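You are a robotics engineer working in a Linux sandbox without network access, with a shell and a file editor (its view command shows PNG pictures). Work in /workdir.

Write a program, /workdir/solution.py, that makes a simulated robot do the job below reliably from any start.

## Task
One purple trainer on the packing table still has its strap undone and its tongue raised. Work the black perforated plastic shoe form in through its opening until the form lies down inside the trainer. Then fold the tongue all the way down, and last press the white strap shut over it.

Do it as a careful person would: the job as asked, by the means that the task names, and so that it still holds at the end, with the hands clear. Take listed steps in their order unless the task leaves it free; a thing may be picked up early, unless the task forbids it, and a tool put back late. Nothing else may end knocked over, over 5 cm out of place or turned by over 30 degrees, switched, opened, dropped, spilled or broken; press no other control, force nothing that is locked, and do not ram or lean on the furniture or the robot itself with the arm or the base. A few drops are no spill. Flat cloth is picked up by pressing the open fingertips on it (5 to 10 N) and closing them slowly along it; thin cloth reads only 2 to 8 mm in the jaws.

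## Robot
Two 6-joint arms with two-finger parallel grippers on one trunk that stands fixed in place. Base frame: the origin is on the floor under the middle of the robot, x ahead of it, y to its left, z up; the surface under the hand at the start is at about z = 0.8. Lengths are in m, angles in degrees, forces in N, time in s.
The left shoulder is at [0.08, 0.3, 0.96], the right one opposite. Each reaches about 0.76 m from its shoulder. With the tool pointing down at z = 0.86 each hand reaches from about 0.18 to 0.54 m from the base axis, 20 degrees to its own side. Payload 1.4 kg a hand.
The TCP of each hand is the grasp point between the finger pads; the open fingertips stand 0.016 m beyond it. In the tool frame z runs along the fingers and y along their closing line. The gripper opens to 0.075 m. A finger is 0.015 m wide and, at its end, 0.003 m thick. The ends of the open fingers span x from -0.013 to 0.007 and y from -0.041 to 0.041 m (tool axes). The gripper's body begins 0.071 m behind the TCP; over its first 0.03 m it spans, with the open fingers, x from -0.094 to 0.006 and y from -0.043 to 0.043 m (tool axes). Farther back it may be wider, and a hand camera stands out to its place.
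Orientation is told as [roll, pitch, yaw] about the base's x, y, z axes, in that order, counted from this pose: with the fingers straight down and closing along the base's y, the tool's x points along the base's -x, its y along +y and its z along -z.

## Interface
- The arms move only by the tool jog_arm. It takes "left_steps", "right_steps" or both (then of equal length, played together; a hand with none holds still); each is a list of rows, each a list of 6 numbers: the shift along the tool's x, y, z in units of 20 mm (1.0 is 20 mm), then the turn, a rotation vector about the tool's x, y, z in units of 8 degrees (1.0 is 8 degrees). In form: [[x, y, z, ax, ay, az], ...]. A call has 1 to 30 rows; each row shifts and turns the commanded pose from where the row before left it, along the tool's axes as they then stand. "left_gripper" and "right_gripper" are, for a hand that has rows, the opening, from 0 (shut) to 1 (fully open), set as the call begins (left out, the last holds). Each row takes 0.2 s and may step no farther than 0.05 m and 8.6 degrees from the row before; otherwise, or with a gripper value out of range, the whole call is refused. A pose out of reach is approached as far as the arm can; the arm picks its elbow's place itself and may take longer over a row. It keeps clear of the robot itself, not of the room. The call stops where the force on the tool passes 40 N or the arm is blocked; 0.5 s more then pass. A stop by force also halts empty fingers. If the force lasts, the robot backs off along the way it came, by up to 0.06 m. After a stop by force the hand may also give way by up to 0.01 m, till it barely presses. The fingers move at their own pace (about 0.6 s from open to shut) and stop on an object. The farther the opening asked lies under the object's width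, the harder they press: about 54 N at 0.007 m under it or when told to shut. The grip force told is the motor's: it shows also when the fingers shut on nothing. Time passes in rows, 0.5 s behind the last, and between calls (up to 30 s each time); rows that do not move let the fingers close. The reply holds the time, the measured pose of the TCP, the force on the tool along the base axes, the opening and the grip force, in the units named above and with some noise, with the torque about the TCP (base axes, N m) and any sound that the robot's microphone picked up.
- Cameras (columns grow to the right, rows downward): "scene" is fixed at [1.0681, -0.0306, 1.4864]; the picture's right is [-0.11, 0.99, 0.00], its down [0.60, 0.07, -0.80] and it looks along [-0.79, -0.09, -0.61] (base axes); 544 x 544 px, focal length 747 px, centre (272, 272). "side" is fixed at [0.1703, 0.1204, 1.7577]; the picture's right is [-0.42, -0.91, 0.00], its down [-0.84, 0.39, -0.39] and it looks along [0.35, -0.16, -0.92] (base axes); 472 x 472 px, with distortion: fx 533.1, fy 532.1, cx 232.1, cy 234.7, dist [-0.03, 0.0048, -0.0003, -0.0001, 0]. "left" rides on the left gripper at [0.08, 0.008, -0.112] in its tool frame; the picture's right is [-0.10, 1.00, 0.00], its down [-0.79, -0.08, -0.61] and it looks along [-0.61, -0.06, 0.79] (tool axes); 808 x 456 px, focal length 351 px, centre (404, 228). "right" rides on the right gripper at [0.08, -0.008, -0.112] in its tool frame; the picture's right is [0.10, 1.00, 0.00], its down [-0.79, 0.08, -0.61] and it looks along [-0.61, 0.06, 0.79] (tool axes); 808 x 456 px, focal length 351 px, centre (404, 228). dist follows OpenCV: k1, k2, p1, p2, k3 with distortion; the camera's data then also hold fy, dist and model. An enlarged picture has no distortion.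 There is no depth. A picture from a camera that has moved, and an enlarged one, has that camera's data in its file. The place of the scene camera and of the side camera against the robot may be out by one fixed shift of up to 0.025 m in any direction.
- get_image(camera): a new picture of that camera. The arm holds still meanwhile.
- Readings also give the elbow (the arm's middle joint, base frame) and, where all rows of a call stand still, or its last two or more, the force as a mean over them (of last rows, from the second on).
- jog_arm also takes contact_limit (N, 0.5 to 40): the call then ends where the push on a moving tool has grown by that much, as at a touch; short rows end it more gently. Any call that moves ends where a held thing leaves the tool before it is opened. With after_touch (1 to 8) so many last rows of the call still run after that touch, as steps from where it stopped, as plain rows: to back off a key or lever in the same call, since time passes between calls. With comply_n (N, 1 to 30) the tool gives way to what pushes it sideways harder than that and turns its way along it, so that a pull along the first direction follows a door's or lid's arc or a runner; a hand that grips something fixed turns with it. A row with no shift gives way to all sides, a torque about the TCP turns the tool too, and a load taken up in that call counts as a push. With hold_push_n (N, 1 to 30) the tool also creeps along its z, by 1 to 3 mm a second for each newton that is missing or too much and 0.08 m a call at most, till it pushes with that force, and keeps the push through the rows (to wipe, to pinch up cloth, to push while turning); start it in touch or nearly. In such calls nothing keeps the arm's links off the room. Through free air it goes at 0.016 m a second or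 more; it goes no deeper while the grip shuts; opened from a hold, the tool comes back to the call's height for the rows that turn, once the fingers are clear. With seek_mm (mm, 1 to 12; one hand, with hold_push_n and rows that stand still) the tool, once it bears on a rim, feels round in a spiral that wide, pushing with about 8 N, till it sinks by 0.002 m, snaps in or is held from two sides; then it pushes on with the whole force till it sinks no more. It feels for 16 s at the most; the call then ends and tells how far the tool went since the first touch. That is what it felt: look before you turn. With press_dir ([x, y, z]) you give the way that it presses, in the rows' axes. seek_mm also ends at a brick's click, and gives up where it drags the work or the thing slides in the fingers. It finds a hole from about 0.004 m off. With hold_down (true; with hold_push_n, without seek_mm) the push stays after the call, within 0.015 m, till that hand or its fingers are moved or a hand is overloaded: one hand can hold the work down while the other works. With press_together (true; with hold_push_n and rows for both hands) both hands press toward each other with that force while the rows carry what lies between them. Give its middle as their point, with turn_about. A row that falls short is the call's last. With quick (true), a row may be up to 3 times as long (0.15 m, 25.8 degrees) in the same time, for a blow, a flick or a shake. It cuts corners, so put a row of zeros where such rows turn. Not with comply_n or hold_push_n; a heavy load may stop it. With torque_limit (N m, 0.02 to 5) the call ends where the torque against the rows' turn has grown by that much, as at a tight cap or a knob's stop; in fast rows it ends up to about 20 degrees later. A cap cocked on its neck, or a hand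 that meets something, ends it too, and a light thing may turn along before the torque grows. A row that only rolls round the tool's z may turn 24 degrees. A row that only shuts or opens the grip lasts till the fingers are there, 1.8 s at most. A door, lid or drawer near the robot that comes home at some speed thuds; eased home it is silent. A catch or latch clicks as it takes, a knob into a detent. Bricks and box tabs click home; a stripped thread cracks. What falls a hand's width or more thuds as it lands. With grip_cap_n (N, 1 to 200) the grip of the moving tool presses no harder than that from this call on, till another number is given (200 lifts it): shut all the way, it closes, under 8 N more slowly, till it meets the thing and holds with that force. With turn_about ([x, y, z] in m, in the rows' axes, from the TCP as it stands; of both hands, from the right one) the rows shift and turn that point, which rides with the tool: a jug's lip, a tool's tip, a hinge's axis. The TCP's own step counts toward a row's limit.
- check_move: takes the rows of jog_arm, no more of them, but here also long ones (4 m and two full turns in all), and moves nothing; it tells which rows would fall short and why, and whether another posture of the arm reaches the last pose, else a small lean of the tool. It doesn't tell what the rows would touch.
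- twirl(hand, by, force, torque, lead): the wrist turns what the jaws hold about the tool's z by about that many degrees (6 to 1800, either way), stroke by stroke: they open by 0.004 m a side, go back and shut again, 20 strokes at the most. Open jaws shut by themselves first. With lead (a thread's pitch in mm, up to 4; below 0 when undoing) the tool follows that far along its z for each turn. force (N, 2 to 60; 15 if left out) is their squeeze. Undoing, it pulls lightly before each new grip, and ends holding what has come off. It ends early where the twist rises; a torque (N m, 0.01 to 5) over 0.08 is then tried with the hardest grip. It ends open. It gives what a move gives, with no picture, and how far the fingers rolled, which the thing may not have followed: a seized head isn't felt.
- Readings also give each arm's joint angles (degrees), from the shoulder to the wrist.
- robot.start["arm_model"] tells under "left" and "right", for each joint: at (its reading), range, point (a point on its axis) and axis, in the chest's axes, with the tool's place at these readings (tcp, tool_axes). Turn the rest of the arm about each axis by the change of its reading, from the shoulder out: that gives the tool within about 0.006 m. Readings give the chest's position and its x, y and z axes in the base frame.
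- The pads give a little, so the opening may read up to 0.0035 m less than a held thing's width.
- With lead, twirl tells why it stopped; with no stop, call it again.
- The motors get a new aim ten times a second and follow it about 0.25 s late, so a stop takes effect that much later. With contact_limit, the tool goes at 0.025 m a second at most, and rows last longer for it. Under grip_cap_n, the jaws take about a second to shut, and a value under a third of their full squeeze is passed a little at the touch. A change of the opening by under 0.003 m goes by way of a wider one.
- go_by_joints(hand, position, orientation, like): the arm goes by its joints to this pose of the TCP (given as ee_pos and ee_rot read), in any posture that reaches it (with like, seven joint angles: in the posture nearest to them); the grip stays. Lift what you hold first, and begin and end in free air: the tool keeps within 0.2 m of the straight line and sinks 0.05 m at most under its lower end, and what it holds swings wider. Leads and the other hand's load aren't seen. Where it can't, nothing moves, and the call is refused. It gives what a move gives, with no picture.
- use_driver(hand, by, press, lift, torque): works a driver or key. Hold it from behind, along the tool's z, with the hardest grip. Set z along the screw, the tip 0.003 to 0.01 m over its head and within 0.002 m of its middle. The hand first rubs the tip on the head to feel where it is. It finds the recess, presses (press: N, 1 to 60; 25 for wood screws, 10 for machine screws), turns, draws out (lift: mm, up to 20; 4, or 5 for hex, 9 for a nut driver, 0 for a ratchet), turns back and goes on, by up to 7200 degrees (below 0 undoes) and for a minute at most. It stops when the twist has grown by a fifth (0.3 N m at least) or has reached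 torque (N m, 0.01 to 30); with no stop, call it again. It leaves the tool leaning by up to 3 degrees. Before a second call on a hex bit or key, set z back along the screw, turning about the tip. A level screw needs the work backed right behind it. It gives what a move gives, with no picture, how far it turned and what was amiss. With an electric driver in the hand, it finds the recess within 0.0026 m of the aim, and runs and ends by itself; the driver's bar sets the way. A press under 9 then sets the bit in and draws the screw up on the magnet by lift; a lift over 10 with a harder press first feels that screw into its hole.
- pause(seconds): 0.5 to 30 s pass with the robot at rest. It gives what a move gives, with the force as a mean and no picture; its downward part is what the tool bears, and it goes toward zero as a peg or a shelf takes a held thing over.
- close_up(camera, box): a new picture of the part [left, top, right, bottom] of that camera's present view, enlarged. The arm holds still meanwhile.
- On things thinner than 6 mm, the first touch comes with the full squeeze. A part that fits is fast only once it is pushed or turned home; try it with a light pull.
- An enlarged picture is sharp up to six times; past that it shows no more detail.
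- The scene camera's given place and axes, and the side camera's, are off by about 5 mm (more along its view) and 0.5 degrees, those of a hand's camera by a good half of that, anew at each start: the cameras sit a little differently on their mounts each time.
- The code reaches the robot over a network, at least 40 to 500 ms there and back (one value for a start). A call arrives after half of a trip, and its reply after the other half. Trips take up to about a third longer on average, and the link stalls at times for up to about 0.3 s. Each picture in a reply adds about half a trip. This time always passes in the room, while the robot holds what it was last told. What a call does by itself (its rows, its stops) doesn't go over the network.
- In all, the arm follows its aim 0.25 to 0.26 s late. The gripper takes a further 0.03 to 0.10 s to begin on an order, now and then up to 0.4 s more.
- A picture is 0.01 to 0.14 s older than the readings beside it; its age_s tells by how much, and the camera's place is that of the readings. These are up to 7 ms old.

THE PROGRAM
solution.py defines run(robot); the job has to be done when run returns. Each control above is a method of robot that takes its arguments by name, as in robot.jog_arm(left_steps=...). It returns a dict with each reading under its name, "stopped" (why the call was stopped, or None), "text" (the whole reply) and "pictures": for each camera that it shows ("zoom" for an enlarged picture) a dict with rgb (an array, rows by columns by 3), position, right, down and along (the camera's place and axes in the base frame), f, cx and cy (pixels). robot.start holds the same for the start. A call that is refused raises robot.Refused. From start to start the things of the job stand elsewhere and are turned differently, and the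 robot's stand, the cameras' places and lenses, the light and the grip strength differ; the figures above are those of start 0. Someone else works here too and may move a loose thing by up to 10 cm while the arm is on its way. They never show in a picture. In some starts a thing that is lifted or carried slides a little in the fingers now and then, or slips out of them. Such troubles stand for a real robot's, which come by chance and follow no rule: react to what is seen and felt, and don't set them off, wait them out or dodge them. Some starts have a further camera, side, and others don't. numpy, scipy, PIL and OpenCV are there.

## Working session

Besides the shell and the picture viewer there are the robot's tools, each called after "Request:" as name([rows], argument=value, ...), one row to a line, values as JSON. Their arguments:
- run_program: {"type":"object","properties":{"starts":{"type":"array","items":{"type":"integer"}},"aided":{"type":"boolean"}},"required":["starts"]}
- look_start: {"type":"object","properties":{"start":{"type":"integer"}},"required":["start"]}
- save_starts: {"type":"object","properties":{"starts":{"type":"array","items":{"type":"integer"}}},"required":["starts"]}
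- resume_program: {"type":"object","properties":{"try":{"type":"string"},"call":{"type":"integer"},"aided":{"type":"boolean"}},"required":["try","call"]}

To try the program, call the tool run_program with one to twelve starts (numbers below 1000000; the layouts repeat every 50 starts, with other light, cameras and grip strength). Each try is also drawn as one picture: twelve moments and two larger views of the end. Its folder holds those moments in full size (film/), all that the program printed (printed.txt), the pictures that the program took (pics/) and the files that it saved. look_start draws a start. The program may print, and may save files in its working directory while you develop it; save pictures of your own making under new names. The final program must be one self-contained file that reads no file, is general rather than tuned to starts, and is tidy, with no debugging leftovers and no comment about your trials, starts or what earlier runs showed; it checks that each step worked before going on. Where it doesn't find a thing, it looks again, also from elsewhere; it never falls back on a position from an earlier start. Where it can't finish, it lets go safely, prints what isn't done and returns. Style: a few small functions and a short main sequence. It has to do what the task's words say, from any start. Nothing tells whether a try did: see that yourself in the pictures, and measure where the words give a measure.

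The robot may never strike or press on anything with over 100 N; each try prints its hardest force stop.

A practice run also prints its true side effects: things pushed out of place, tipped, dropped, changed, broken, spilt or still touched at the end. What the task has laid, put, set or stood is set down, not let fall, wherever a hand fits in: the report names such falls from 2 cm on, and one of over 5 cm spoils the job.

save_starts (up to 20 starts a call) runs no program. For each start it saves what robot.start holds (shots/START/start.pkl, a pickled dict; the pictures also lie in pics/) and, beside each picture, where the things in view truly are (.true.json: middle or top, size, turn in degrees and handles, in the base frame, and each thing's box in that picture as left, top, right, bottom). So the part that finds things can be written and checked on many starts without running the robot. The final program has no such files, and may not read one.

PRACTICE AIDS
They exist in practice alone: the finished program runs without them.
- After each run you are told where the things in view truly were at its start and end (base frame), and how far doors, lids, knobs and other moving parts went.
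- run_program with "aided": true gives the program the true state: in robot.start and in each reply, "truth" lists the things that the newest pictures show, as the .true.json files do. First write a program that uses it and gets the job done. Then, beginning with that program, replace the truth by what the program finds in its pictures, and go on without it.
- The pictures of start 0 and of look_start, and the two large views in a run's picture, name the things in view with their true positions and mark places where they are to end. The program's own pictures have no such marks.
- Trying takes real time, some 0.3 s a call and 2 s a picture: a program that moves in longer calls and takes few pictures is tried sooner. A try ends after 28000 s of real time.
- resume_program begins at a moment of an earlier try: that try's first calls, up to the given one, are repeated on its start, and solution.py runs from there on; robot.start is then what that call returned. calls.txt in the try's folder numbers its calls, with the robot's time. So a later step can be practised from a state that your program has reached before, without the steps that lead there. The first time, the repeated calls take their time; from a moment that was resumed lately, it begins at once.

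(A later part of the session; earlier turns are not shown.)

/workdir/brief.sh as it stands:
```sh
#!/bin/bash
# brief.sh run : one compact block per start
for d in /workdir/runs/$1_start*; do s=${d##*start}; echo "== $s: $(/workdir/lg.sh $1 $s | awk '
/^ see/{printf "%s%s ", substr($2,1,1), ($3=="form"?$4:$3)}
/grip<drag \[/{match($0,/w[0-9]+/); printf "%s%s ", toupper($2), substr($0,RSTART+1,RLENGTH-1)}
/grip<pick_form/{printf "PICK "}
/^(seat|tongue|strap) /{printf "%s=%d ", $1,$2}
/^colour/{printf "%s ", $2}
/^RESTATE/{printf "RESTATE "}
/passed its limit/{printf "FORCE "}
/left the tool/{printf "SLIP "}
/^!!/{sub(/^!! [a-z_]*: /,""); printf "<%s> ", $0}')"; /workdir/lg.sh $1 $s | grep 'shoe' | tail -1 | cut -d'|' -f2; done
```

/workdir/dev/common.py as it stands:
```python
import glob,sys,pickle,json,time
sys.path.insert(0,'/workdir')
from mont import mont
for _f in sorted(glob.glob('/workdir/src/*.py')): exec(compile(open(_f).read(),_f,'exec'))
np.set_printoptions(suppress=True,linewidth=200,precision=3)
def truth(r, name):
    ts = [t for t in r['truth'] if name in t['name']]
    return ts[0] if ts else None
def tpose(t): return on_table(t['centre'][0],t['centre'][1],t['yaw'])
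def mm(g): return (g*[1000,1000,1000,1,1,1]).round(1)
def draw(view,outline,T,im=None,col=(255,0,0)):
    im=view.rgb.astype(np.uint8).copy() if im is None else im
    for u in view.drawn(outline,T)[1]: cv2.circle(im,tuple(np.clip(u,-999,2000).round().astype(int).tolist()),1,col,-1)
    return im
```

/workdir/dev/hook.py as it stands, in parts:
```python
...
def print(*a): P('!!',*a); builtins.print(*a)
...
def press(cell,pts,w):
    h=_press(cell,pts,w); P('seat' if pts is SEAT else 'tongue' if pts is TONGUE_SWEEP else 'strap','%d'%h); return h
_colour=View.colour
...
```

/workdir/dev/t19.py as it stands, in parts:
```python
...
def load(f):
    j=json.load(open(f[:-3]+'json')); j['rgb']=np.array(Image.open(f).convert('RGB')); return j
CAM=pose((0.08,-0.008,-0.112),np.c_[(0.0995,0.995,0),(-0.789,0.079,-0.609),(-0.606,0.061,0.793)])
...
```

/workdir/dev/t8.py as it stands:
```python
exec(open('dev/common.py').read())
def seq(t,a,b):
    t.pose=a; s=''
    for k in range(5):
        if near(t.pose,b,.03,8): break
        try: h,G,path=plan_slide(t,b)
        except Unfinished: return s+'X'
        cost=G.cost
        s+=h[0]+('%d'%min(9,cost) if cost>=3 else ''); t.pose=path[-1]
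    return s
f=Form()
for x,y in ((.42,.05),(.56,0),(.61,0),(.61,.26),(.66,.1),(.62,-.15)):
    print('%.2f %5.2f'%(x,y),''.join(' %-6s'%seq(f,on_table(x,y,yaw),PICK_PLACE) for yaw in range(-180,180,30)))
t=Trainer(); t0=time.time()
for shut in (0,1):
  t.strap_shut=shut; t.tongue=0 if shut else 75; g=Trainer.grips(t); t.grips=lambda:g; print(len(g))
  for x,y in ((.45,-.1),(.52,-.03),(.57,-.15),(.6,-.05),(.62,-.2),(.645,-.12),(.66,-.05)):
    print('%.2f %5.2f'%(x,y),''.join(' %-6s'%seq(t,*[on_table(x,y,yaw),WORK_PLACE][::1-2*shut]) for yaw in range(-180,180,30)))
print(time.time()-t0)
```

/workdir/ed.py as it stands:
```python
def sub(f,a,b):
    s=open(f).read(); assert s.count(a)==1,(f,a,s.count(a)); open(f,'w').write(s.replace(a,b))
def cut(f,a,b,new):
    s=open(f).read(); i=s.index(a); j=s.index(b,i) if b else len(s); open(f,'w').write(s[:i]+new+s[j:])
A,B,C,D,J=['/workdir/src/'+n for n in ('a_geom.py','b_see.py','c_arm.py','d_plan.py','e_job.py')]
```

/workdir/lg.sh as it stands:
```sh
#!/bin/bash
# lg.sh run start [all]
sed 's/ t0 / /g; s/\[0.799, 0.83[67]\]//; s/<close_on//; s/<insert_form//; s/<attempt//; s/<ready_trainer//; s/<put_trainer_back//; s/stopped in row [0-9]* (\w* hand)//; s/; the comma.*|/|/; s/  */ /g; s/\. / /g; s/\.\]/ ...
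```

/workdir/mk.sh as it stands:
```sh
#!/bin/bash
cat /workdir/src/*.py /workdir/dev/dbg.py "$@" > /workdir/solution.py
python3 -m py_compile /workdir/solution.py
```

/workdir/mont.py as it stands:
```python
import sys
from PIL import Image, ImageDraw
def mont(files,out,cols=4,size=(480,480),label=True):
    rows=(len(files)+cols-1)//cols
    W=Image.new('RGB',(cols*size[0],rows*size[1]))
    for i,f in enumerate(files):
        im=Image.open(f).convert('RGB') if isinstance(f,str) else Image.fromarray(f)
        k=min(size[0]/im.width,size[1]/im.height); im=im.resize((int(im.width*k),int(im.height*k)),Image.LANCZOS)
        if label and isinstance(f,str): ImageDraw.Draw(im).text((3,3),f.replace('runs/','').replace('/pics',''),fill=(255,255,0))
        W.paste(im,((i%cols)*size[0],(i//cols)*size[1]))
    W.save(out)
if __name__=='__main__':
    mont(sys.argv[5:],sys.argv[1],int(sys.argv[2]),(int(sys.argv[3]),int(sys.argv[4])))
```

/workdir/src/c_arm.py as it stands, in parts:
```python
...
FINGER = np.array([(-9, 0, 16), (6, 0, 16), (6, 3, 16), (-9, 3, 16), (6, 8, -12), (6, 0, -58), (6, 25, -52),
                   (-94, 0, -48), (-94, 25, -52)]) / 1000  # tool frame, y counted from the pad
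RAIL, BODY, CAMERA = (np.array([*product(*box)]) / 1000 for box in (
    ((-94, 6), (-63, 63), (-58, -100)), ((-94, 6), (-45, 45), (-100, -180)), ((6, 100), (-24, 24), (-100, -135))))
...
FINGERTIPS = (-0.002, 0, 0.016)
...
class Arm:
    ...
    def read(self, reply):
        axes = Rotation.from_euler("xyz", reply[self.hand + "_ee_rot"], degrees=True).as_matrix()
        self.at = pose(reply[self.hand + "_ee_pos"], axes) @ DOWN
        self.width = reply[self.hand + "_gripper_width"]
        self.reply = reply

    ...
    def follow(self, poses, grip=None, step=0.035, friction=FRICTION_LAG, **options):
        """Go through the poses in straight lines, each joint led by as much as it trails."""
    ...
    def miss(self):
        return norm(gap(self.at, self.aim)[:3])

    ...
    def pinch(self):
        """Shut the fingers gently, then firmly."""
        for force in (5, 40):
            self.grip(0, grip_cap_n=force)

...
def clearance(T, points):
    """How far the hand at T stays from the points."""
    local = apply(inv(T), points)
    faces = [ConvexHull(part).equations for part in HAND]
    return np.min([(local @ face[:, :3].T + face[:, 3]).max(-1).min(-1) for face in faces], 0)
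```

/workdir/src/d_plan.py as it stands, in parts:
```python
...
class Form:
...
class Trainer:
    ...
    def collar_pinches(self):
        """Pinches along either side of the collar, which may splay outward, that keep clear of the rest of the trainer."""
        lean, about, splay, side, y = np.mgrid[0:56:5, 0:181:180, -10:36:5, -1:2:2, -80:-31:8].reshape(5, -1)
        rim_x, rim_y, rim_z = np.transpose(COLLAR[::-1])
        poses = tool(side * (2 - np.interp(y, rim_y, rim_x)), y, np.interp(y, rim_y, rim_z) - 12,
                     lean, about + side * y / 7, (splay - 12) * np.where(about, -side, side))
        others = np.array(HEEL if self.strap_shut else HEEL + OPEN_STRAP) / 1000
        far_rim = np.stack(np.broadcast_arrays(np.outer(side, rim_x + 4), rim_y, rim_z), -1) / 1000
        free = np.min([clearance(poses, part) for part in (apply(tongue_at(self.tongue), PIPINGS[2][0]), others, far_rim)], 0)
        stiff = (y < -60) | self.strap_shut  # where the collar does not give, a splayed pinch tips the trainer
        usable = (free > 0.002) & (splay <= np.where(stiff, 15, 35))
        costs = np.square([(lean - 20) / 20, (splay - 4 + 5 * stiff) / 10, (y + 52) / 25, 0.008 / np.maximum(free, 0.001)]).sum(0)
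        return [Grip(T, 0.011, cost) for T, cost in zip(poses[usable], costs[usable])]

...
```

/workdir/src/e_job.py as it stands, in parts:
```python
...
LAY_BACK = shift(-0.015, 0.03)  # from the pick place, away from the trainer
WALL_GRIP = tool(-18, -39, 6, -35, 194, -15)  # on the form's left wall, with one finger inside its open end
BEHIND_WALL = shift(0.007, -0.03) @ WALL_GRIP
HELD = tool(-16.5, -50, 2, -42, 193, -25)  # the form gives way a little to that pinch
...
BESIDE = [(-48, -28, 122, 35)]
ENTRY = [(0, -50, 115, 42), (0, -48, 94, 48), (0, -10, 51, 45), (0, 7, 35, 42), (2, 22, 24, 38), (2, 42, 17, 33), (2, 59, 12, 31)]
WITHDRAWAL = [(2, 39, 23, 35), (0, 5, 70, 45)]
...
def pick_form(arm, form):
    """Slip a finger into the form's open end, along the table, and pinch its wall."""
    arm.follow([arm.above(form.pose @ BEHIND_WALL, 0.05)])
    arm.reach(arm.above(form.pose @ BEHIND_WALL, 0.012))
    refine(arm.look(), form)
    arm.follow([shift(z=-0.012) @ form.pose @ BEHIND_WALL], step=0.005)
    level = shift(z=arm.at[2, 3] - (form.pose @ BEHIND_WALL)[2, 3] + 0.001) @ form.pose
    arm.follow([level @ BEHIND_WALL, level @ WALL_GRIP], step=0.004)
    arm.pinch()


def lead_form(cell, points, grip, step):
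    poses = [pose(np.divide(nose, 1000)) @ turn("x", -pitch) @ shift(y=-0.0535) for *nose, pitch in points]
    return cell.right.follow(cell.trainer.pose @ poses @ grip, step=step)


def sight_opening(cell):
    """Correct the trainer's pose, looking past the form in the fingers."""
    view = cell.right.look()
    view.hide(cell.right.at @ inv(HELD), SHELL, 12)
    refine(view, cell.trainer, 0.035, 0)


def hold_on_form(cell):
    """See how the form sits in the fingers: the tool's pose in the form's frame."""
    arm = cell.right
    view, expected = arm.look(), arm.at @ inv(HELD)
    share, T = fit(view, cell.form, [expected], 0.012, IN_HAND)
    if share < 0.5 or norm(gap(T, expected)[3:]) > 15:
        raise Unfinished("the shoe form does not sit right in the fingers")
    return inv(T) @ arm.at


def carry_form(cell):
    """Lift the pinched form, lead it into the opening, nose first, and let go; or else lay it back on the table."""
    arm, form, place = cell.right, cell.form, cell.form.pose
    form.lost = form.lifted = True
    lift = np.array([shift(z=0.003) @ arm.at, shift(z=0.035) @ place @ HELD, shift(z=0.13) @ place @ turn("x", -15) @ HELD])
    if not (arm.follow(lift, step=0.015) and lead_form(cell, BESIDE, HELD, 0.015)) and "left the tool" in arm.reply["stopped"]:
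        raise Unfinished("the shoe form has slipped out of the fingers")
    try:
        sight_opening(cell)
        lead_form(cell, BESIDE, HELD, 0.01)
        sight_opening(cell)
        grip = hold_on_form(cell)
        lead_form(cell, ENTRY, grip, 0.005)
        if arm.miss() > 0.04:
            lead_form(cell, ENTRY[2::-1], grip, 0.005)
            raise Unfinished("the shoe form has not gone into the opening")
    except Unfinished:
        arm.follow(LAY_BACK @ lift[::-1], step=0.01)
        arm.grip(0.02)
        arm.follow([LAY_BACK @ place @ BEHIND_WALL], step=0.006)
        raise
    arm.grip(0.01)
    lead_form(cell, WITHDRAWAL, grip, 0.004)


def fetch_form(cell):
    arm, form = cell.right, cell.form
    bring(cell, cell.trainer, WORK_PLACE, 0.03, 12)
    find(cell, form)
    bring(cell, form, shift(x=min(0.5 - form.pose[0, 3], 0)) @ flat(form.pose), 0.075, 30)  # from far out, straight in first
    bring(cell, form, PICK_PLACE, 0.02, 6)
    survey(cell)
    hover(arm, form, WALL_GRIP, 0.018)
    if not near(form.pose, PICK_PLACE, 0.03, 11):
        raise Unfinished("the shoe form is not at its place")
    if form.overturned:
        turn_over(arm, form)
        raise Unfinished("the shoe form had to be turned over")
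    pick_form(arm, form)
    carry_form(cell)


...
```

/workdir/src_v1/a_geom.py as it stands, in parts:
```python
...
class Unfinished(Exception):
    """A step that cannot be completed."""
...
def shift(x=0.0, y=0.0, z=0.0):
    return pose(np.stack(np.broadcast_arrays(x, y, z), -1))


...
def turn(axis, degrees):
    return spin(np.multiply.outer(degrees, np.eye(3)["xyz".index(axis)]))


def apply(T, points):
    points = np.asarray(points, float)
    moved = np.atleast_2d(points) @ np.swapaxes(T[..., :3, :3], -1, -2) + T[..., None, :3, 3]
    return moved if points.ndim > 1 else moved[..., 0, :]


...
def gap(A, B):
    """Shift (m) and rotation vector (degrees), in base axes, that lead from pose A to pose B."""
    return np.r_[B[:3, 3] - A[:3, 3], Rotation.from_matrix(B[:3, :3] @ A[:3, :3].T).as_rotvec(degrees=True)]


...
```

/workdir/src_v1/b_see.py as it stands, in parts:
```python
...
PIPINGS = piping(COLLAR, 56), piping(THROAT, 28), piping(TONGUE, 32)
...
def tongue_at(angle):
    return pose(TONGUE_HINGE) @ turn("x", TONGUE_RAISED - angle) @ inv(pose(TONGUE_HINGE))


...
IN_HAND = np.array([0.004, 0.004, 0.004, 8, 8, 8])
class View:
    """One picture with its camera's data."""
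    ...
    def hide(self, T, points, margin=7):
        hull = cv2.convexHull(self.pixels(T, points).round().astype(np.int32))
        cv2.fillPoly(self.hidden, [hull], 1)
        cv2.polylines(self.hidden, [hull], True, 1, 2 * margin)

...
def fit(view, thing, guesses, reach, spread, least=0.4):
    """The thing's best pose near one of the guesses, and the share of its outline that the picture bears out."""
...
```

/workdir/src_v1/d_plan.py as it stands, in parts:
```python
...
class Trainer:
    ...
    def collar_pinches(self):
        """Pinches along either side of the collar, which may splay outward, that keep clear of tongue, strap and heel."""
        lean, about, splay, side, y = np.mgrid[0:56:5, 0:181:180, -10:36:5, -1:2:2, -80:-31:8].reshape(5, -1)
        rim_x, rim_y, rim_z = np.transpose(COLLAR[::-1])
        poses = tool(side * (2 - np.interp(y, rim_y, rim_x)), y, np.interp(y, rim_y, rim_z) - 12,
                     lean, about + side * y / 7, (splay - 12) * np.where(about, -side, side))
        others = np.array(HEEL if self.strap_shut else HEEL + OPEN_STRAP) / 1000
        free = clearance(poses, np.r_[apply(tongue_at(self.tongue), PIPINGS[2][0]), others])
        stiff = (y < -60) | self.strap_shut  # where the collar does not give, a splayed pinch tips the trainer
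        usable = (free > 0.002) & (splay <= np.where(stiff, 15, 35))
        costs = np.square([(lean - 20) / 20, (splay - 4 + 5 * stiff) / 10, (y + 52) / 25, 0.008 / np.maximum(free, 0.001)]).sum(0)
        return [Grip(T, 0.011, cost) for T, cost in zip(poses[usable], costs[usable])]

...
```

```bash
cd /workdir && cat > e_.py <<'E'
from ed import *
cut(D,"        far_rim = np.stack","        stiff =",'''        free = clearance(poses, np.r_[apply(tongue_at(self.tongue), PIPINGS[2][0]), others])
        far_rim = np.stack(np.broadcast_arrays(np.outer(side, rim_x), rim_y, rim_z), -1) / 1000
''')
sub(D,"usable = (free > 0.002) & (splay","usable = (free > 0.002) & (clearance(poses, far_rim) > -0.001) & (splay")
sub(J,'''    arm.follow([level @ BEHIND_WALL, level @ WALL_GRIP], step=0.004)
    arm.pinch()
''','''    if not arm.follow([level @ BEHIND_WALL, level @ WALL_GRIP], step=0.004):
        slip_out(arm, level)
        raise Unfinished("the finger was stopped on its way into the shoe form")
    arm.pinch()


def slip_out(arm, place):
    arm.grip(0.02)
    arm.follow([place @ BEHIND_WALL], step=0.006)
''')
cut(J,"def carry_form(cell):","def fetch_form",'''def enter(cell):
    """Bring the lifted form to the opening and lead it in, nose first; the hold on it."""
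    hold_on_form(cell)
    for step in (0.015, 0.01):
        if not lead_form(cell, BESIDE, HELD, step):
            raise Unfinished("the shoe form has not got to the trainer")
        sight_opening(cell)
    grip = hold_on_form(cell)
    lead_form(cell, ENTRY, grip, 0.005)
    if cell.right.miss() > 0.04:
        lead_form(cell, ENTRY[2::-1], grip, 0.005)
        raise Unfinished("the shoe form has not gone into the opening")
    return grip


def carry_form(cell):
    """Lift the pinched form and let go of it in the trainer; or else lay it back on the table."""
    arm, form, place = cell.right, cell.form, cell.form.pose
    form.lost = form.lifted = True
    lift = np.array([shift(z=0.003) @ arm.at, shift(z=0.035) @ place @ HELD, shift(z=0.13) @ place @ turn("x", -15) @ HELD])
    try:
        if not arm.follow(lift, step=0.015):
            raise Unfinished("the shoe form has not come up with the fingers")
        grip = enter(cell)
    except Unfinished:
        if "left the tool" not in (arm.reply["stopped"] or ""):
            arm.follow(LAY_BACK @ lift[::-1], step=0.01)
            slip_out(arm, LAY_BACK @ place)
        raise
    arm.grip(0.01)
    lead_form(cell, WITHDRAWAL, grip, 0.004)


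''')
E
python3 e_.py; sed -i "s/'tongue' if pts is TONGUE_SWEEP else 'strap'/'strap' if pts is STRAP_SWEEP else 'tongue'/" dev/hook.py; sed -i 's/s\/<close_on\/\/;/s\/<close_on\/\/; s\/<pull\/<drag\/; s\/ pull<drag\/ drag<bring\/;/' lg.sh; python3 dev/t8.py 2>&1 | tail -17 | cut -c1-300; ./mk.sh dev/hook.py; python3 dev/smoke.py 2 2>&1 | tail -1 | cut -c1-400
```

```text
1261
0.45 -0.10  r      r      r      r      r      r      r      r      r      r      r      r     
0.52 -0.03  r      r      r      r      r      r      rr     rr     rr     r      r      r     
0.57 -0.15  r      r      r      r      r      r      rr     rr     r      r      r      r     
0.60 -0.05  r3     lr     r      r      r      r      rr     r9r    r8r    r7r    r3     r3    
0.62 -0.20  r      r      r      r      r      rr     rr     rr     rr     r      r      r     
0.65 -0.12  r5     l5r    r      r      r      rr     r7r    r9r    r8r    r7r    r5r    r4    
0.66 -0.05  r8     l4r    lr     r      r      rr     r9r    r9r    r9r    r7r    r8r    r8    
253
0.45 -0.10  r      r      r      r      r      r      r      r      r      r      r      r     
0.52 -0.03  r      r3     r      r      r      r      rr     rr     r      r      r      r     
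0.57 -0.15  r      r      r      r      r      r      rr     r      r      r      r      r     
0.60 -0.05  r6     rl5    r      r      r      r      rr     rr9    rr3    r      r      r     
0.62 -0.20  r5     r      r      r      r      rr     rr3    rr5    r      r      r      r     
0.65 -0.12  r6     rl8    r      r      r      rr     rr7    rr9    rr6    r      r      r3    
0.66 -0.05  r9     rl8    rl8    r      r      rr5    rr3X   rr9X   rr6    rr3    r      r6    
41.812638998031616
{'the shoe form does not lie in the trainer': 5, 'the strap is not shut': 1, 'the fingers have missed the trainer': 1, 'the arm was stopped on its way': 2, 'the shoe form does not sit right in the fingers': 2, 'the shoe form has not gone into the opening': 2, 'the shoe form has not got to the trainer': 1, 'the shoe form is not where it was': 1, 'a finger came down on the trainer': 1, 'insert_form,
```

```bash
cd /workdir && python3 mont.py /tmp/m.png 3 540 305 $(ls runs/071_start28/*_h.png | sed -n '8p;12p;20p')
```

```text
(no output)
```

View /tmp/m.png

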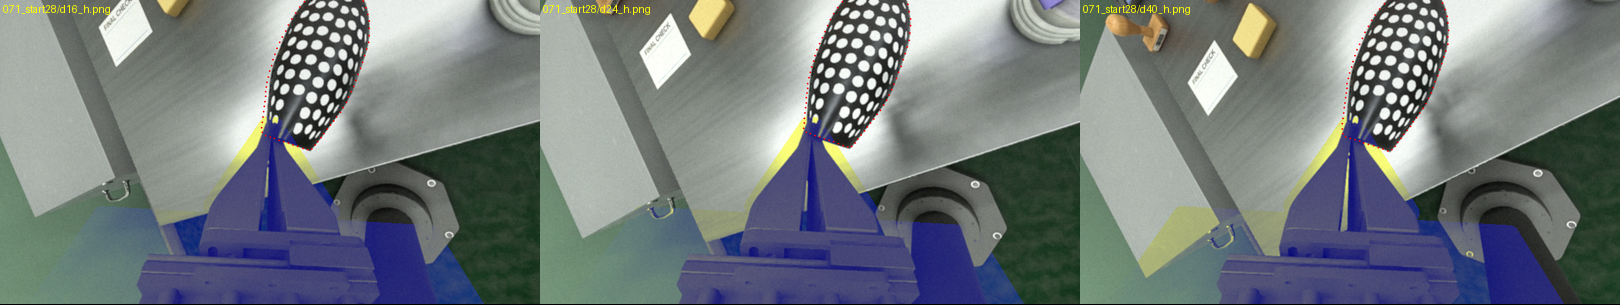

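```bash
cd /workdir && cat > dev/t21.py <<'E'
__name__='x'
exec(open('/workdir/dev/t19.py').read())
for f in sorted(glob.glob('/workdir/runs/07[01]_start28/pics/*_right.png'))+['runs/066_start28/pics/077_right.png','runs/066_start29/pics/148_right.png','runs/066_start29/pics/206_right.png']:
    v=View(load(f)); at=v.camera@inv(CAM)
    if not (.93<apply(at,FINGERTIPS)[2]<.96 or '066' in f): continue
    for side in (-1,1): v.hide(at,FINGER*[1,side,1])
    v.hide(at,RAIL); E=at@inv(HELD); o=f[-28:-10].replace('_start','_').replace('/pics','')
    for G in ([E],[E@shift(z=z)@turn('x',p) for z in (0,-.006,-.012) for p in (0,-8)]):
        s,T=fit(v,Form(),G,.012,IN_HAND); o+=' | %.2f %s %d nose%s'%(s,(1000*apply(inv(T)@at,FINGERTIPS)).round().astype(int),norm(gap(T,E)[3:]),(1000*apply(inv(E)@T,(0,.0535,0))).round().astype(int))
    print(' '.join(o.split()))
E
python3 dev/t21.py
```

```text
0_28/066 | 0.73 [-18 -73 5] 5 nose[ 3 76 -3] | 0.89 [-18 -73 2] 7 nose[ 2 75 -16]
0_28/082 | 0.32 [-16 -53 4] 3 nose[-2 57 1] | 0.97 [-14 -49 8] 17 nose[-10 47 -36]
0_28/104 | 0.22 [-16 -59 -1] 1 nose[ 3 62 2] | 0.29 [-12 -54 13] 1 nose[ -4 57 -11]
0_28/124 | 0.92 [-13 -54 4] 7 nose[ 2 56 -10] | 0.92 [-13 -54 6] 5 nose[ 1 57 -11]
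0_28/145 | 0.94 [-14 -52 4] 7 nose[ 2 54 -10] | 0.92 [-13 -52 9] 3 nose[ 1 54 -10]
0_28/165 | 0.94 [-15 -52 3] 7 nose[ 2 54 -10] | 0.92 [-14 -52 6] 5 nose[ 2 54 -10]
0_28/185 | 0.91 [-14 -56 3] 8 nose[ 0 58 -14] | 0.92 [-13 -56 4] 7 nose[ 0 58 -14]
0_28/204 | 0.28 [-14 -54 7] 6 nose[ 1 57 5] | 0.33 [-12 -53 15] 1 nose[ -7 57 -10]
0_28/224 | 0.92 [-14 -56 2] 8 nose[ 0 58 -14] | 0.94 [-11 -54 14] 6 nose[ 1 56 -9]
0_28/243 | 0.42 [-15 -49 6] 5 nose[-5 54 2] | 0.98 [-12 -49 13] 11 nose[ -7 49 -30]
1_28/090 | 0.92 [-15 -52 3] 6 nose[ 3 54 -8] | 0.92 [-16 -52 0] 7 nose[ 2 55 -10]
1_28/118 | 0.43 [-16 -52 4] 6 nose[-6 56 1] | 0.98 [-12 -51 11] 12 nose[ -8 51 -29]
1_28/145 | 0.91 [-14 -55 2] 7 nose[ 1 57 -13] | 0.92 [-12 -53 11] 4 nose[ 1 56 -10]
1_28/172 | 0.94 [-12 -52 7] 8 nose[ 0 55 -12] | 0.96 [-11 -53 13] 5 nose[ 0 55 -11]
1_28/198 | 0.96 [-14 -51 4] 6 nose[ 2 54 -10] | 0.96 [-14 -51 7] 5 nose[ 2 54 -10]
1_28/224 | 0.71 [-11 -53 6] 7 nose[ 1 55 -10] | 0.92 [-13 -56 5] 7 nose[ -1 58 -15]
1_28/250 | 0.92 [-14 -50 5] 8 nose[ 0 52 -14] | 0.96 [-13 -51 11] 3 nose[ -1 53 -14]
1_28/276 | 0.25 [-15 -55 3] 3 nose[-1 59 1] | 0.31 [-12 -53 14] 1 nose[ -6 57 -11]
1_28/301 | 0.92 [-13 -56 4] 8 nose[ 0 58 -14] | 0.92 [-12 -56 11] 4 nose[ 0 58 -12]
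1_28/326 | 0.96 [-13 -52 6] 7 nose[ 0 54 -14] | 0.96 [-12 -52 9] 6 nose[ 0 55 -14]
6_28/077 | 0.23 [-17 -56 -1] 0 nose[ 0 60 3] | 0.29 [-12 -51 14] 1 nose[ -2 55 -11]
6_29/148 | 0.33 [-18 -60 -5] 1 nose[ 0 64 6] | 0.37 [-15 -58 7] 5 nose[-4 62 -5]
6_29/206 | 0.86 [-14 -53 0] 6 nose[ 3 56 -4] | 0.90 [-15 -54 -1] 6 nose[ 2 56 -8]
```

```bash
cd /workdir && sed -i 's/\[E@shift(z=z)@turn(.x.,p) for z in (0,-.006,-.012) for p in (0,-8)\]/[E@shift(z=-.00087*p)@turn("x",-p) for p in (0,6,12)]/' dev/t21.py && python3 dev/t21.py | cut -d'|' -f3 | tr '\n' ';'; cat > e_.py <<'E'
from ed import *
sub(J,'''    share, T = fit(view, cell.form, [expected], 0.012, IN_HAND)
''','''    drooping = expected @ shift(y=-0.05) @ turn("x", [0, -6, -12]) @ shift(y=0.05)
    share, T = fit(view, cell.form, drooping, 0.012, IN_HAND)
''')
E
python3 e_.py; ./mk.sh dev/hook.py;  python3 dev/smoke.py 1 2>&1 | tail -1 | cut -c1-100
```

```text
 0.91 [-18 -73 1] 8 nose[ 2 75 -18]; 0.73 [-11 -43 12] 10 nose[ -6 42 -27]; 0.24 [-16 -57 0] 6 nose[ 1 60 -10]; 0.92 [-13 -54 4] 7 nose[ 2 56 -10]; 0.94 [-14 -52 4] 7 nose[ 2 54 -10]; 0.94 [-15 -52 3] 7 nose[ 2 54 -10]; 0.94 [-13 -56 5] 6 nose[ 0 58 -13]; 0.29 [-13 -54 3] 13 nose[ 6 52 -24]; 0.94 [-13 -56 5] 7 nose[ 0 58 -13]; 0.91 [-12 -48 11] 12 nose[ -7 48 -29]; 0.92 [-15 -52 3] 6 nose[ 3 54 -8]; 0.97 [-12 -50 10] 12 nose[ -7 50 -28]; 0.92 [-14 -55 4] 6 nose[ 1 57 -12]; 0.94 [-12 -52 7] 8 nose[ 0 55 -12]; 0.96 [-14 -51 4] 6 nose[ 2 54 -10]; 0.92 [-13 -56 4] 7 nose[ -1 58 -15]; 0.96 [-14 -51 6] 7 nose[ -1 53 -15]; 0.27 [-16 -57 -1] 6 nose[ 3 60 -9]; 0.92 [-13 -56 4] 8 nose[ 0 58 -14]; 0.96 [-13 -52 6] 7 nose[ 0 54 -14]; 0.31 [-16 -54 1] 7 nose[ -2 57 -12]; 0.33 [-18 -60 -5] 1 nose[ 0 64 6]; 0.88 [-15 -54 -1] 6 nose[ 2 57 -7];{'the shoe form does not lie in the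 trainer': 1, 'the tongue is not down': 1, 'the strap is not shut
```

Request:
run_program(starts=[29,28,79,78,22,25], aided=true)

```text
start 29: the program ran to its end; ended at 366 s after 186 calls; force stops 0; side effects: none; picture: runs/074_start29/film.png
truly, at the start (base frame, m): small shoe form middle [0.494, 0.022, 0.818], turned 58.0 degrees; small purple right trainer middle [0.668, -0.175, 0.852], turned -165.0 degrees; shoe tongue middle [0.676, -0.207, 0.903], turned to 75.0 degrees (shut 0.0, open 75.0); hook-and-loop strap middle [0.726, -0.162, 0.882], turned to 88.0 degrees (shut 0.0, open 88.0); outer side of the collar middle [0.631, -0.151, 0.871], turned to -0.0 degrees (shut 0.0, open 28.0); inner side of the collar middle [0.685, -0.135, 0.871], turned to -0.0 degrees (shut 0.0, open 28.0); check card middle [0.73, 0.19, 0.8], turned -88.0 degrees; outer side of the collar middle [0.765, -0.379, 0.871], turned to -0.0 degrees (shut 0.0, open 28.0); strap end middle [0.746, -0.157, 0.936], turned to 70.4 degrees (shut 0.0, open 70.0); inner side of the collar middle [0.77, -0.435, 0.871], turned to -0.0 degrees (shut 0.0, open 28.0); crepe rubber block middle [0.71, 0.06, 0.81], turned -78.0 degrees; strap end middle [0.802, -0.373, 0.869], turned to -0.0 degrees (shut 0.0, open 70.0); shoe tongue middle [0.797, -0.405, 0.879], turned to -0.0 degrees (shut 0.0, open 75.0); small purple left trainer middle [0.801, -0.405, 0.852], turned -86.0 degrees; hook-and-loop strap middle [0.805, -0.422, 0.883], turned to -0.0 degrees (shut 0.0, open 88.0); top drawer middle [0.662, 0.58, 0.661], slid to 0.0 (shut 0.0, open 0.415)
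truly, at the end (base frame, m): small shoe form middle [0.641, -0.21, 0.84], turned -166.0 degrees; small purple right trainer middle [0.641, -0.201, 0.852], turned -166.0 degrees; shoe tongue middle [0.639, -0.197, 0.879], turned to -0.0 degrees (shut 0.0, open 75.0); hook-and-loop strap middle [0.658, -0.2, 0.883], turned to -0.0 degrees (shut 0.0, open 88.0)
truly, parts that move: shoe tongue turns from 0 (shut) to 75 (open) degrees: 75 at the start, 75 to 75 on the way, 75 at the end; hook-and-loop strap turns from 0 (shut) to 88 (open) degrees: 88 at the start, 88 to 88 on the way, 88 at the end; outer side of the collar turns from 0 (shut) to 28 (open) degrees: -0 at the start, -0 to -0 on the way, -0 at the end; inner side of the collar turns from 0 (shut) to 28 (open) degrees: -0 at the start, -0 to -0 on the way, -0 at the end; outer side of the collar turns from 0 (shut) to 28 (open) degrees: -0 at the start, -0 to -0 on the way, -0 at the end; strap end turns from 0 (shut) to 70 (open) degrees: 70.4 at the start, 70.4 to 70.4 on the way, 70.4 at the end; inner side of the collar turns from 0 (shut) to 28 (open) degrees: -0 at the start, -0 to -0 on the way, -0 at the end; strap end turns from 0 (shut) to 70 (open) degrees: -0 at the start, -0 to -0 on the way, -0 at the end
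insert_form: the shoe form is not where it was
insert_form: the trainer is not at the work place
put_trainer_back: the trainer is out of reach
put_trainer_back: the trainer is out of reach
put_trainer_back: the trainer is out of reach
put_trainer_back: the trainer is out of reach
put_trainer_back: the trainer is out of reach
put_trainer_back: the trainer is out of reach
put_trainer_back: the trainer is out of reach
put_trainer_back: the trainer is out of reach
put_trainer_back: the trainer is out of reach
put_trainer_back: the trainer is out of reach
Not done: put_trainer_back

start 28: the program ran to its end; ended at 273 s after 133 calls; force stops 0; side effects: none; picture: runs/074_start28/film.png
truly, at the start (base frame, m): small shoe form middle [0.493, 0.041, 0.818], turned -97.0 degrees; small purple right trainer middle [0.568, -0.181, 0.852], turned 146.0 degrees; shoe tongue middle [0.549, -0.207, 0.903], turned to 75.0 degrees (shut 0.0, open 75.0); hook-and-loop strap middle [0.616, -0.217, 0.882], turned to 88.0 degrees (shut 0.0, open 88.0); outer side of the collar middle [0.563, -0.137, 0.871], turned to -0.0 degrees (shut 0.0, open 28.0); inner side of the collar middle [0.61, -0.168, 0.871], turned to -0.0 degrees (shut 0.0, open 28.0); strap end middle [0.632, -0.228, 0.936], turned to 70.4 degrees (shut 0.0, open 70.0); check card middle [0.73, 0.19, 0.8], turned -88.0 degrees; outer side of the collar middle [0.765, -0.379, 0.871], turned to -0.0 degrees (shut 0.0, open 28.0); crepe rubber block middle [0.71, 0.06, 0.81], turned -78.0 degrees; small purple left trainer middle [0.801, -0.405, 0.852], turned -86.0 degrees; top drawer middle [0.662, 0.58, 0.661], slid to 0.0 (shut 0.0, open 0.415)
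truly, at the end (base frame, m): small shoe form middle [0.558, -0.202, 0.84], turned 144.0 degrees; small purple right trainer middle [0.564, -0.193, 0.852], turned 145.0 degrees; shoe tongue middle [0.566, -0.189, 0.879], turned to -0.0 degrees (shut 0.0, open 75.0); hook-and-loop strap middle [0.577, -0.205, 0.883], turned to -0.0 degrees (shut 0.0, open 88.0); strap end middle [0.536, -0.177, 0.869], turned to -0.0 degrees (shut 0.0, open 70.0)
truly, parts that move: shoe tongue turns from 0 (shut) to 75 (open) degrees: 75 at the start, -0 to 75 on the way, -0 at the end; hook-and-loop strap turns from 0 (shut) to 88 (open) degrees: 88 at the start, -0 to 88 on the way, -0 at the end; outer side of the collar turns from 0 (shut) to 28 (open) degrees: -0 at the start, -0 to -0 on the way, -0 at the end; inner side of the collar turns from 0 (shut) to 28 (open) degrees: -0 at the start, -0 to -0 on the way, -0 at the end; strap end turns from 0 (shut) to 70 (open) degrees: 70.4 at the start, -0 to 70.4 on the way, -0 at the end; outer side of the collar turns from 0 (shut) to 28 (open) degrees: -0 at the start, -0 to -0 on the way, -0 at the end; top drawer slides from 0 (shut) to 415 (open) mm: 0 at the start, 0 to 0 on the way, 0 at the end; shoe box lid turns from 0 (shut) to 125 (open) degrees: 108 at the start, 108 to 108 on the way, 108 at the end

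start 79: the program ran to its end; ended at 414 s after 182 calls; force stops 0; side effects: none; picture: runs/074_start79/film.png
truly, at the start (base frame, m): small shoe form middle [0.494, 0.022, 0.818], turned 58.0 degrees; small purple right trainer middle [0.668, -0.175, 0.852], turned -165.0 degrees; shoe tongue middle [0.676, -0.207, 0.903], turned to 75.0 degrees (shut 0.0, open 75.0); hook-and-loop strap middle [0.726, -0.162, 0.882], turned to 88.0 degrees (shut 0.0, open 88.0); outer side of the collar middle [0.631, -0.151, 0.871], turned to -0.0 degrees (shut 0.0, open 28.0); inner side of the collar middle [0.685, -0.135, 0.871], turned to -0.0 degrees (shut 0.0, open 28.0); check card middle [0.73, 0.19, 0.8], turned -88.0 degrees; outer side of the collar middle [0.765, -0.379, 0.871], turned to -0.0 degrees (shut 0.0, open 28.0); strap end middle [0.746, -0.157, 0.936], turned to 70.4 degrees (shut 0.0, open 70.0); inner side of the collar middle [0.77, -0.435, 0.871], turned to -0.0 degrees (shut 0.0, open 28.0); crepe rubber block middle [0.71, 0.06, 0.81], turned -78.0 degrees; strap end middle [0.802, -0.373, 0.869], turned to -0.0 degrees (shut 0.0, open 70.0); shoe tongue middle [0.797, -0.405, 0.879], turned to -0.0 degrees (shut 0.0, open 75.0); small purple left trainer middle [0.801, -0.405, 0.852], turned -86.0 degrees; hook-and-loop strap middle [0.805, -0.422, 0.883], turned to -0.0 degrees (shut 0.0, open 88.0)
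truly, at the end (base frame, m): small shoe form middle [0.646, -0.205, 0.84], turned -170.0 degrees; small purple right trainer middle [0.644, -0.194, 0.852], turned -165.0 degrees; shoe tongue middle [0.643, -0.19, 0.879], turned to -0.0 degrees (shut 0.0, open 75.0); hook-and-loop strap middle [0.661, -0.193, 0.883], turned to -0.0 degrees (shut 0.0, open 88.0)
truly, parts that move: shoe tongue turns from 0 (shut) to 75 (open) degrees: 75 at the start, 75 to 75 on the way, 75 at the end; hook-and-loop strap turns from 0 (shut) to 88 (open) degrees: 88 at the start, 88 to 88 on the way, 88 at the end; outer side of the collar turns from 0 (shut) to 28 (open) degrees: -0 at the start, -0 to -0 on the way, -0 at the end; inner side of the collar turns from 0 (shut) to 28 (open) degrees: -0 at the start, -0 to -0 on the way, -0 at the end; outer side of the collar turns from 0 (shut) to 28 (open) degrees: -0 at the start, -0 to -0 on the way, -0 at the end; strap end turns from 0 (shut) to 70 (open) degrees: 70.4 at the start, 70.4 to 70.4 on the way, 70.4 at the end; inner side of the collar turns from 0 (shut) to 28 (open) degrees: -0 at the start, -0 to -0 on the way, -0 at the end; strap end turns from 0 (shut) to 70 (open) degrees: -0 at the start, -0 to -0 on the way, -0 at the end
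insert_form: the shoe form is not where it was
insert_form: the trainer is not at the work place
put_trainer_back: the trainer is out of reach
put_trainer_back: the trainer is out of reach
put_trainer_back: the trainer is out of reach
put_trainer_back: the trainer is out of reach
put_trainer_back: the trainer is out of reach
put_trainer_back: the trainer is out of reach
put_trainer_back: the trainer is out of reach
put_trainer_back: the trainer is out of reach
put_trainer_back: the trainer is out of reach
put_trainer_back: the trainer is out of reach
Not done: put_trainer_back

start 78: the program ran to its end; ended at 315 s after 127 calls; force stops 0; side effects: none; picture: runs/074_start78/film.png
truly, at the start (base frame, m): small shoe form middle [0.493, 0.041, 0.818], turned -97.0 degrees; small purple right trainer middle [0.568, -0.181, 0.852], turned 146.0 degrees; shoe tongue middle [0.549, -0.207, 0.903], turned to 75.0 degrees (shut 0.0, open 75.0); hook-and-loop strap middle [0.616, -0.217, 0.882], turned to 88.0 degrees (shut 0.0, open 88.0); outer side of the collar middle [0.563, -0.137, 0.871], turned to -0.0 degrees (shut 0.0, open 28.0); inner side of the collar middle [0.61, -0.168, 0.871], turned to -0.0 degrees (shut 0.0, open 28.0); strap end middle [0.632, -0.228, 0.936], turned to 70.4 degrees (shut 0.0, open 70.0); check card middle [0.73, 0.19, 0.8], turned -88.0 degrees; outer side of the collar middle [0.765, -0.379, 0.871], turned to -0.0 degrees (shut 0.0, open 28.0); inner side of the collar middle [0.77, -0.435, 0.871], turned to -0.0 degrees (shut 0.0, open 28.0); crepe rubber block middle [0.71, 0.06, 0.81], turned -78.0 degrees; strap end middle [0.802, -0.373, 0.869], turned to -0.0 degrees (shut 0.0, open 70.0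); shoe tongue middle [0.797, -0.405, 0.879], turned to -0.0 degrees (shut 0.0, open 75.0); small purple left trainer middle [0.801, -0.405, 0.852], turned -86.0 degrees; hook-and-loop strap middle [0.805, -0.422, 0.883], turned to -0.0 degrees (shut 0.0, open 88.0); top drawer middle [0.662, 0.58, 0.661], slid to 0.0 (shut 0.0, open 0.415)
truly, at the end (base frame, m): small shoe form middle [0.561, -0.19, 0.84], turned 140.0 degrees; small purple right trainer middle [0.566, -0.185, 0.852], turned 144.0 degrees; shoe tongue middle [0.568, -0.181, 0.879], turned to -0.0 degrees (shut 0.0, open 75.0); hook-and-loop strap middle [0.578, -0.197, 0.883], turned to -0.0 degrees (shut 0.0, open 88.0); strap end middle [0.538, -0.169, 0.869], turned to -0.0 degrees (shut 0.0, open 70.0)
truly, parts that move: shoe tongue turns from 0 (shut) to 75 (open) degrees: 75 at the start, 75 to 75 on the way, 75 at the end; hook-and-loop strap turns from 0 (shut) to 88 (open) degrees: 88 at the start, 88 to 88 on the way, 88 at the end; outer side of the collar turns from 0 (shut) to 28 (open) degrees: -0 at the start, -0 to -0 on the way, -0 at the end; inner side of the collar turns from 0 (shut) to 28 (open) degrees: -0 at the start, -0 to -0 on the way, -0 at the end; strap end turns from 0 (shut) to 70 (open) degrees: 70.4 at the start, 70.4 to 70.4 on the way, 70.4 at the end; outer side of the collar turns from 0 (shut) to 28 (open) degrees: -0 at the start, -0 to -0 on the way, -0 at the end; inner side of the collar turns from 0 (shut) to 28 (open) degrees: -0 at the start, -0 to -0 on the way, -0 at the end; strap end turns from 0 (shut) to 70 (open) degrees: -0 at the start, -0 to -0 on the way, -0 at the end

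start 22: the program ran to its end; ended at 297 s after 145 calls; force stops 0; side effects: none; picture: runs/074_start22/film.png
truly, at the start (base frame, m): small shoe form middle [0.478, 0.079, 0.818], turned 49.0 degrees; small purple right trainer middle [0.636, -0.245, 0.852], turned -171.0 degrees; shoe tongue middle [0.641, -0.278, 0.903], turned to 75.0 degrees (shut 0.0, open 75.0); hook-and-loop strap middle [0.695, -0.238, 0.882], turned to 88.0 degrees (shut 0.0, open 88.0); outer side of the collar middle [0.602, -0.217, 0.871], turned to -0.0 degrees (shut 0.0, open 28.0); inner side of the collar middle [0.658, -0.207, 0.871], turned to -0.0 degrees (shut 0.0, open 28.0); strap end middle [0.716, -0.236, 0.936], turned to 70.4 degrees (shut 0.0, open 70.0); check card middle [0.73, 0.14, 0.8], turned -88.0 degrees; outer side of the collar middle [0.765, -0.429, 0.871], turned to -0.0 degrees (shut 0.0, open 28.0); inner side of the collar middle [0.77, -0.485, 0.871], turned to -0.0 degrees (shut 0.0, open 28.0); top drawer middle [0.662, 0.53, 0.661], slid to 0.0 (shut 0.0, open 0.415); strap end middle [0.802, -0.423, 0.869], turned to -0.0 degrees (shut 0.0, open 70.0); shoe tongue middle [0.797, -0.455, 0.879], turned to -0.0 degrees (shut 0.0, open 75.0); small purple left trainer middle [0.801, -0.455, 0.852], turned -86.0 degrees; crepe rubber block middle [0.71, 0.01, 0.81], turned -78.0 degrees; hook-and-loop strap middle [0.805, -0.472, 0.883], turned to -0.0 degrees (shut 0.0, open 88.0)
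truly, at the end (base frame, m): small shoe form middle [0.619, -0.26, 0.84], turned -167.0 degrees; small purple right trainer middle [0.622, -0.258, 0.852], turned -171.0 degrees; shoe tongue middle [0.62, -0.253, 0.879], turned to -0.0 degrees (shut 0.0, open 75.0); hook-and-loop strap middle [0.639, -0.258, 0.883], turned to -0.0 degrees (shut 0.0, open 88.0); strap end middle [0.59, -0.265, 0.869], turned to -0.0 degrees (shut 0.0, open 70.0); outer side of the collar middle [0.588, -0.229, 0.871], turned to -0.0 degrees (shut 0.0, open 28.0)
truly, parts that move: shoe tongue turns from 0 (shut) to 75 (open) degrees: 75 at the start, 75 to 75 on the way, 75 at the end; hook-and-loop strap turns from 0 (shut) to 88 (open) degrees: 88 at the start, 88 to 88 on the way, 88 at the end; outer side of the collar turns from 0 (shut) to 28 (open) degrees: -0 at the start, -0 to -0 on the way, -0 at the end; inner side of the collar turns from 0 (shut) to 28 (open) degrees: -0 at the start, -0 to -0 on the way, -0 at the end; strap end turns from 0 (shut) to 70 (open) degrees: 70.4 at the start, 70.4 to 70.4 on the way, 70.4 at the end; outer side of the collar turns from 0 (shut) to 28 (open) degrees: -0 at the start, -0 to -0 on the way, -0 at the end; inner side of the collar turns from 0 (shut) to 28 (open) degrees: -0 at the start, -0 to -0 on the way, -0 at the end; top drawer slides from 0 (shut) to 415 (open) mm: 0 at the start, 0 to 0 on the way, 0 at the end

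start 25: the program ran to its end; ended at 374 s after 181 calls; force stops 0; side effects: none; picture: runs/074_start25/film.png
truly, at the start (base frame, m): small shoe form middle [0.573, 0.249, 0.818], turned -101.0 degrees; small purple right trainer middle [0.643, -0.072, 0.852], turned 158.0 degrees; shoe tongue middle [0.63, -0.103, 0.903], turned to 75.0 degrees (shut 0.0, open 75.0); hook-and-loop strap middle [0.698, -0.097, 0.882], turned to 88.0 degrees (shut 0.0, open 88.0); check card middle [0.73, 0.24, 0.8], turned -88.0 degrees; outer side of the collar middle [0.629, -0.03, 0.871], turned to -0.0 degrees (shut 0.0, open 28.0); outer side of the collar middle [0.765, -0.329, 0.871], turned to -0.0 degrees (shut 0.0, open 28.0); crepe rubber block middle [0.71, 0.11, 0.81], turned -78.0 degrees; strap end middle [0.716, -0.105, 0.936], turned to 70.4 degrees (shut 0.0, open 70.0); inner side of the collar middle [0.681, -0.051, 0.871], turned to -0.0 degrees (shut 0.0, open 28.0); inner side of the collar middle [0.77, -0.385, 0.871], turned to -0.0 degrees (shut 0.0, open 28.0); shoe tongue middle [0.797, -0.355, 0.879], turned to -0.0 degrees (shut 0.0, open 75.0); strap end middle [0.802, -0.323, 0.869], turned to -0.0 degrees (shut 0.0, open 70.0); small purple left trainer middle [0.801, -0.355, 0.852], turned -86.0 degrees
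truly, at the end (base frame, m): small shoe form middle [0.63, -0.095, 0.84], turned 165.0 degrees; small purple right trainer middle [0.633, -0.094, 0.852], turned 157.0 degrees; shoe tongue middle [0.634, -0.089, 0.879], turned to -0.0 degrees (shut 0.0, open 75.0); hook-and-loop strap middle [0.648, -0.103, 0.883], turned to -0.0 degrees (shut 0.0, open 88.0)
truly, parts that move: shoe tongue turns from 0 (shut) to 75 (open) degrees: 75 at the start, 75 to 75 on the way, 75 at the end; hook-and-loop strap turns from 0 (shut) to 88 (open) degrees: 88 at the start, -0 to 88 on the way, -0 at the end; outer side of the collar turns from 0 (shut) to 28 (open) degrees: -0 at the start, -0 to -0 on the way, -0 at the end; outer side of the collar turns from 0 (shut) to 28 (open) degrees: -0 at the start, -0 to -0 on the way, -0 at the end; strap end turns from 0 (shut) to 70 (open) degrees: 70.4 at the start, 70.4 to 70.4 on the way, 70.4 at the end; inner side of the collar turns from 0 (shut) to 28 (open) degrees: -0 at the start, -0 to -0 on the way, -0 at the end; inner side of the collar turns from 0 (shut) to 28 (open) degrees: -0 at the start, -0 to -0 on the way, -0 at the end; shoe tongue turns from 0 (shut) to 75 (open) degrees: -0 at the start, -0 to -0 on the way, -0 at the end
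insert_form: the shoe form is not at its place
```

```bash
cd /workdir && ./brief.sh 074
```

```text
== 22: t.65 t.92 t.88 t.71 R7 f1.00 f1.00 f1.00 L52 f.98 f.75 L53 t.91 purple f.96 f.80 f.98 t.69 t.73 f.92 t.91 black seat=55 t.90 black tongue=94 tongue=95 t.78 purple t.80 purple strap=88 t.77 white t.80 t.77 R10 t.78 
 shoe [.622 -.258] -171 form [3 2 40] y4 t3 [.819 .86] tg -0 st -0.0
== 25: t.96 t.88 t.89 R7 f.90 f.90 f.55 L43 SLIP f.80 f.51 L52 t.82 purple f.90 <the form is not at its place> f.92 f.79 R52 t.94 purple f1.00 f.80 f1.00 t.73 t.78 f1.00 t.91 black seat=56 t.92 black tongue=95 tongue=94 t.79 purple t.81 purple strap=88 t.78 white t.77 t.69 R68 t.86 R71 t.80 
 shoe [.633 -.094] 157 form [2 2 40] y8 t3 [.819 .861] tg -0 st -0.0
== 28: t.95 t.75 Z.88 t.89 R8 f.96 f1.00 f.79 L52 t.83 purple f.90 f.87 f.96 t.81 t.80 f.94 t.84 black SLIP seat=58 t.80 black tongue=89 tongue=88 t.74 Z.82 purple t.76 purple strap=103 t.68 Z.81 white t.81 t.69 R69 t.81 
 shoe [.564 -.193] 145 form [-0 11 40] y-1 t2 [.819 .86] tg -0 st -0.0
== 29: t.97 t.87 t.81 R7 f1.00 f1.00 f.83 L50 SLIP f.92 f.02 <the form is not where it was> f.94 f.98 f.72 L52 SLIP f.56 Z.84 f.91 R49 t.47 Z.88 <the trainer is not at the work place> t.84 t.80 R6 t.92 purple f.98 f.88 f.90 t.76 t.82 f.92 t.93 black seat=61 t.91 black tongue=88 tongue=88 t.81 purple t.80 purple strap=95 t.77 white t.71 Z.73 t.69 R11 <the trainer is out of reach> <the trainer is out of reach> <the trainer is out of reach> <the trainer is out of reach> <the trainer is out of reach> <the trainer is out of reach> <the trainer is out of reach> <the trainer is out of reach> <the trainer is out of reach> <the trainer is out of reach> <!! Not done: put_trainer_back> 
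 shoe [.641 -.201] -166 form [2 9 40] y0 t2 [.819 .86] tg -0 st -0.0
== 78: t.98 t.85 t.82 R8 f.92 f1.00 f.82 L52 t.74 Z.90 purple f.95 f.83 f.92 t.73 t.77 f.94 t.75 black SLIP seat=53 t.89 black tongue=83 tongue=82 t.78 purple t.81 purple strap=82 t.79 white t.83 t.80 R69 t.86 
 shoe [.566 -.185] 144 form [1 7 40] y-4 t2 [.819 .86] tg -0 st -0.0
== 79: t.98 t.85 t.79 R6 f1.00 f1.00 f.12 <the form is not where it was> f1.00 f1.00 f.71 L50 f.93 f.74 L51 t.63 Z.85 purple f.96 f.88 f.92 t.77 t.83 f.88 t.84 <the trainer is not at the work place> t.45 Z.85 t.67 R7 t.72 Z.91 black t.66 Z.90 black seat=63 t.62 Z.90 black tongue=90 tongue=90 t.71 Z.81 purple t.67 Z.81 purple strap=97 t.70 Z.81 white t.74 Z.71 t.65 R10 <the trainer is out of reach> <the trainer is out of reach> <the trainer is out of reach> <the trainer is out of reach> <the trainer is out of reach> <the trainer is out of reach> <the trainer is out of reach> <the trainer is out of reach> <the trainer is out of reach> <the trainer is out of reach> <!! Not done: put_trainer_back> 
 shoe [.644 -.194] -165 form [1 11 40] y-5 t2 [.819 .86] tg -0 st -0.0
```

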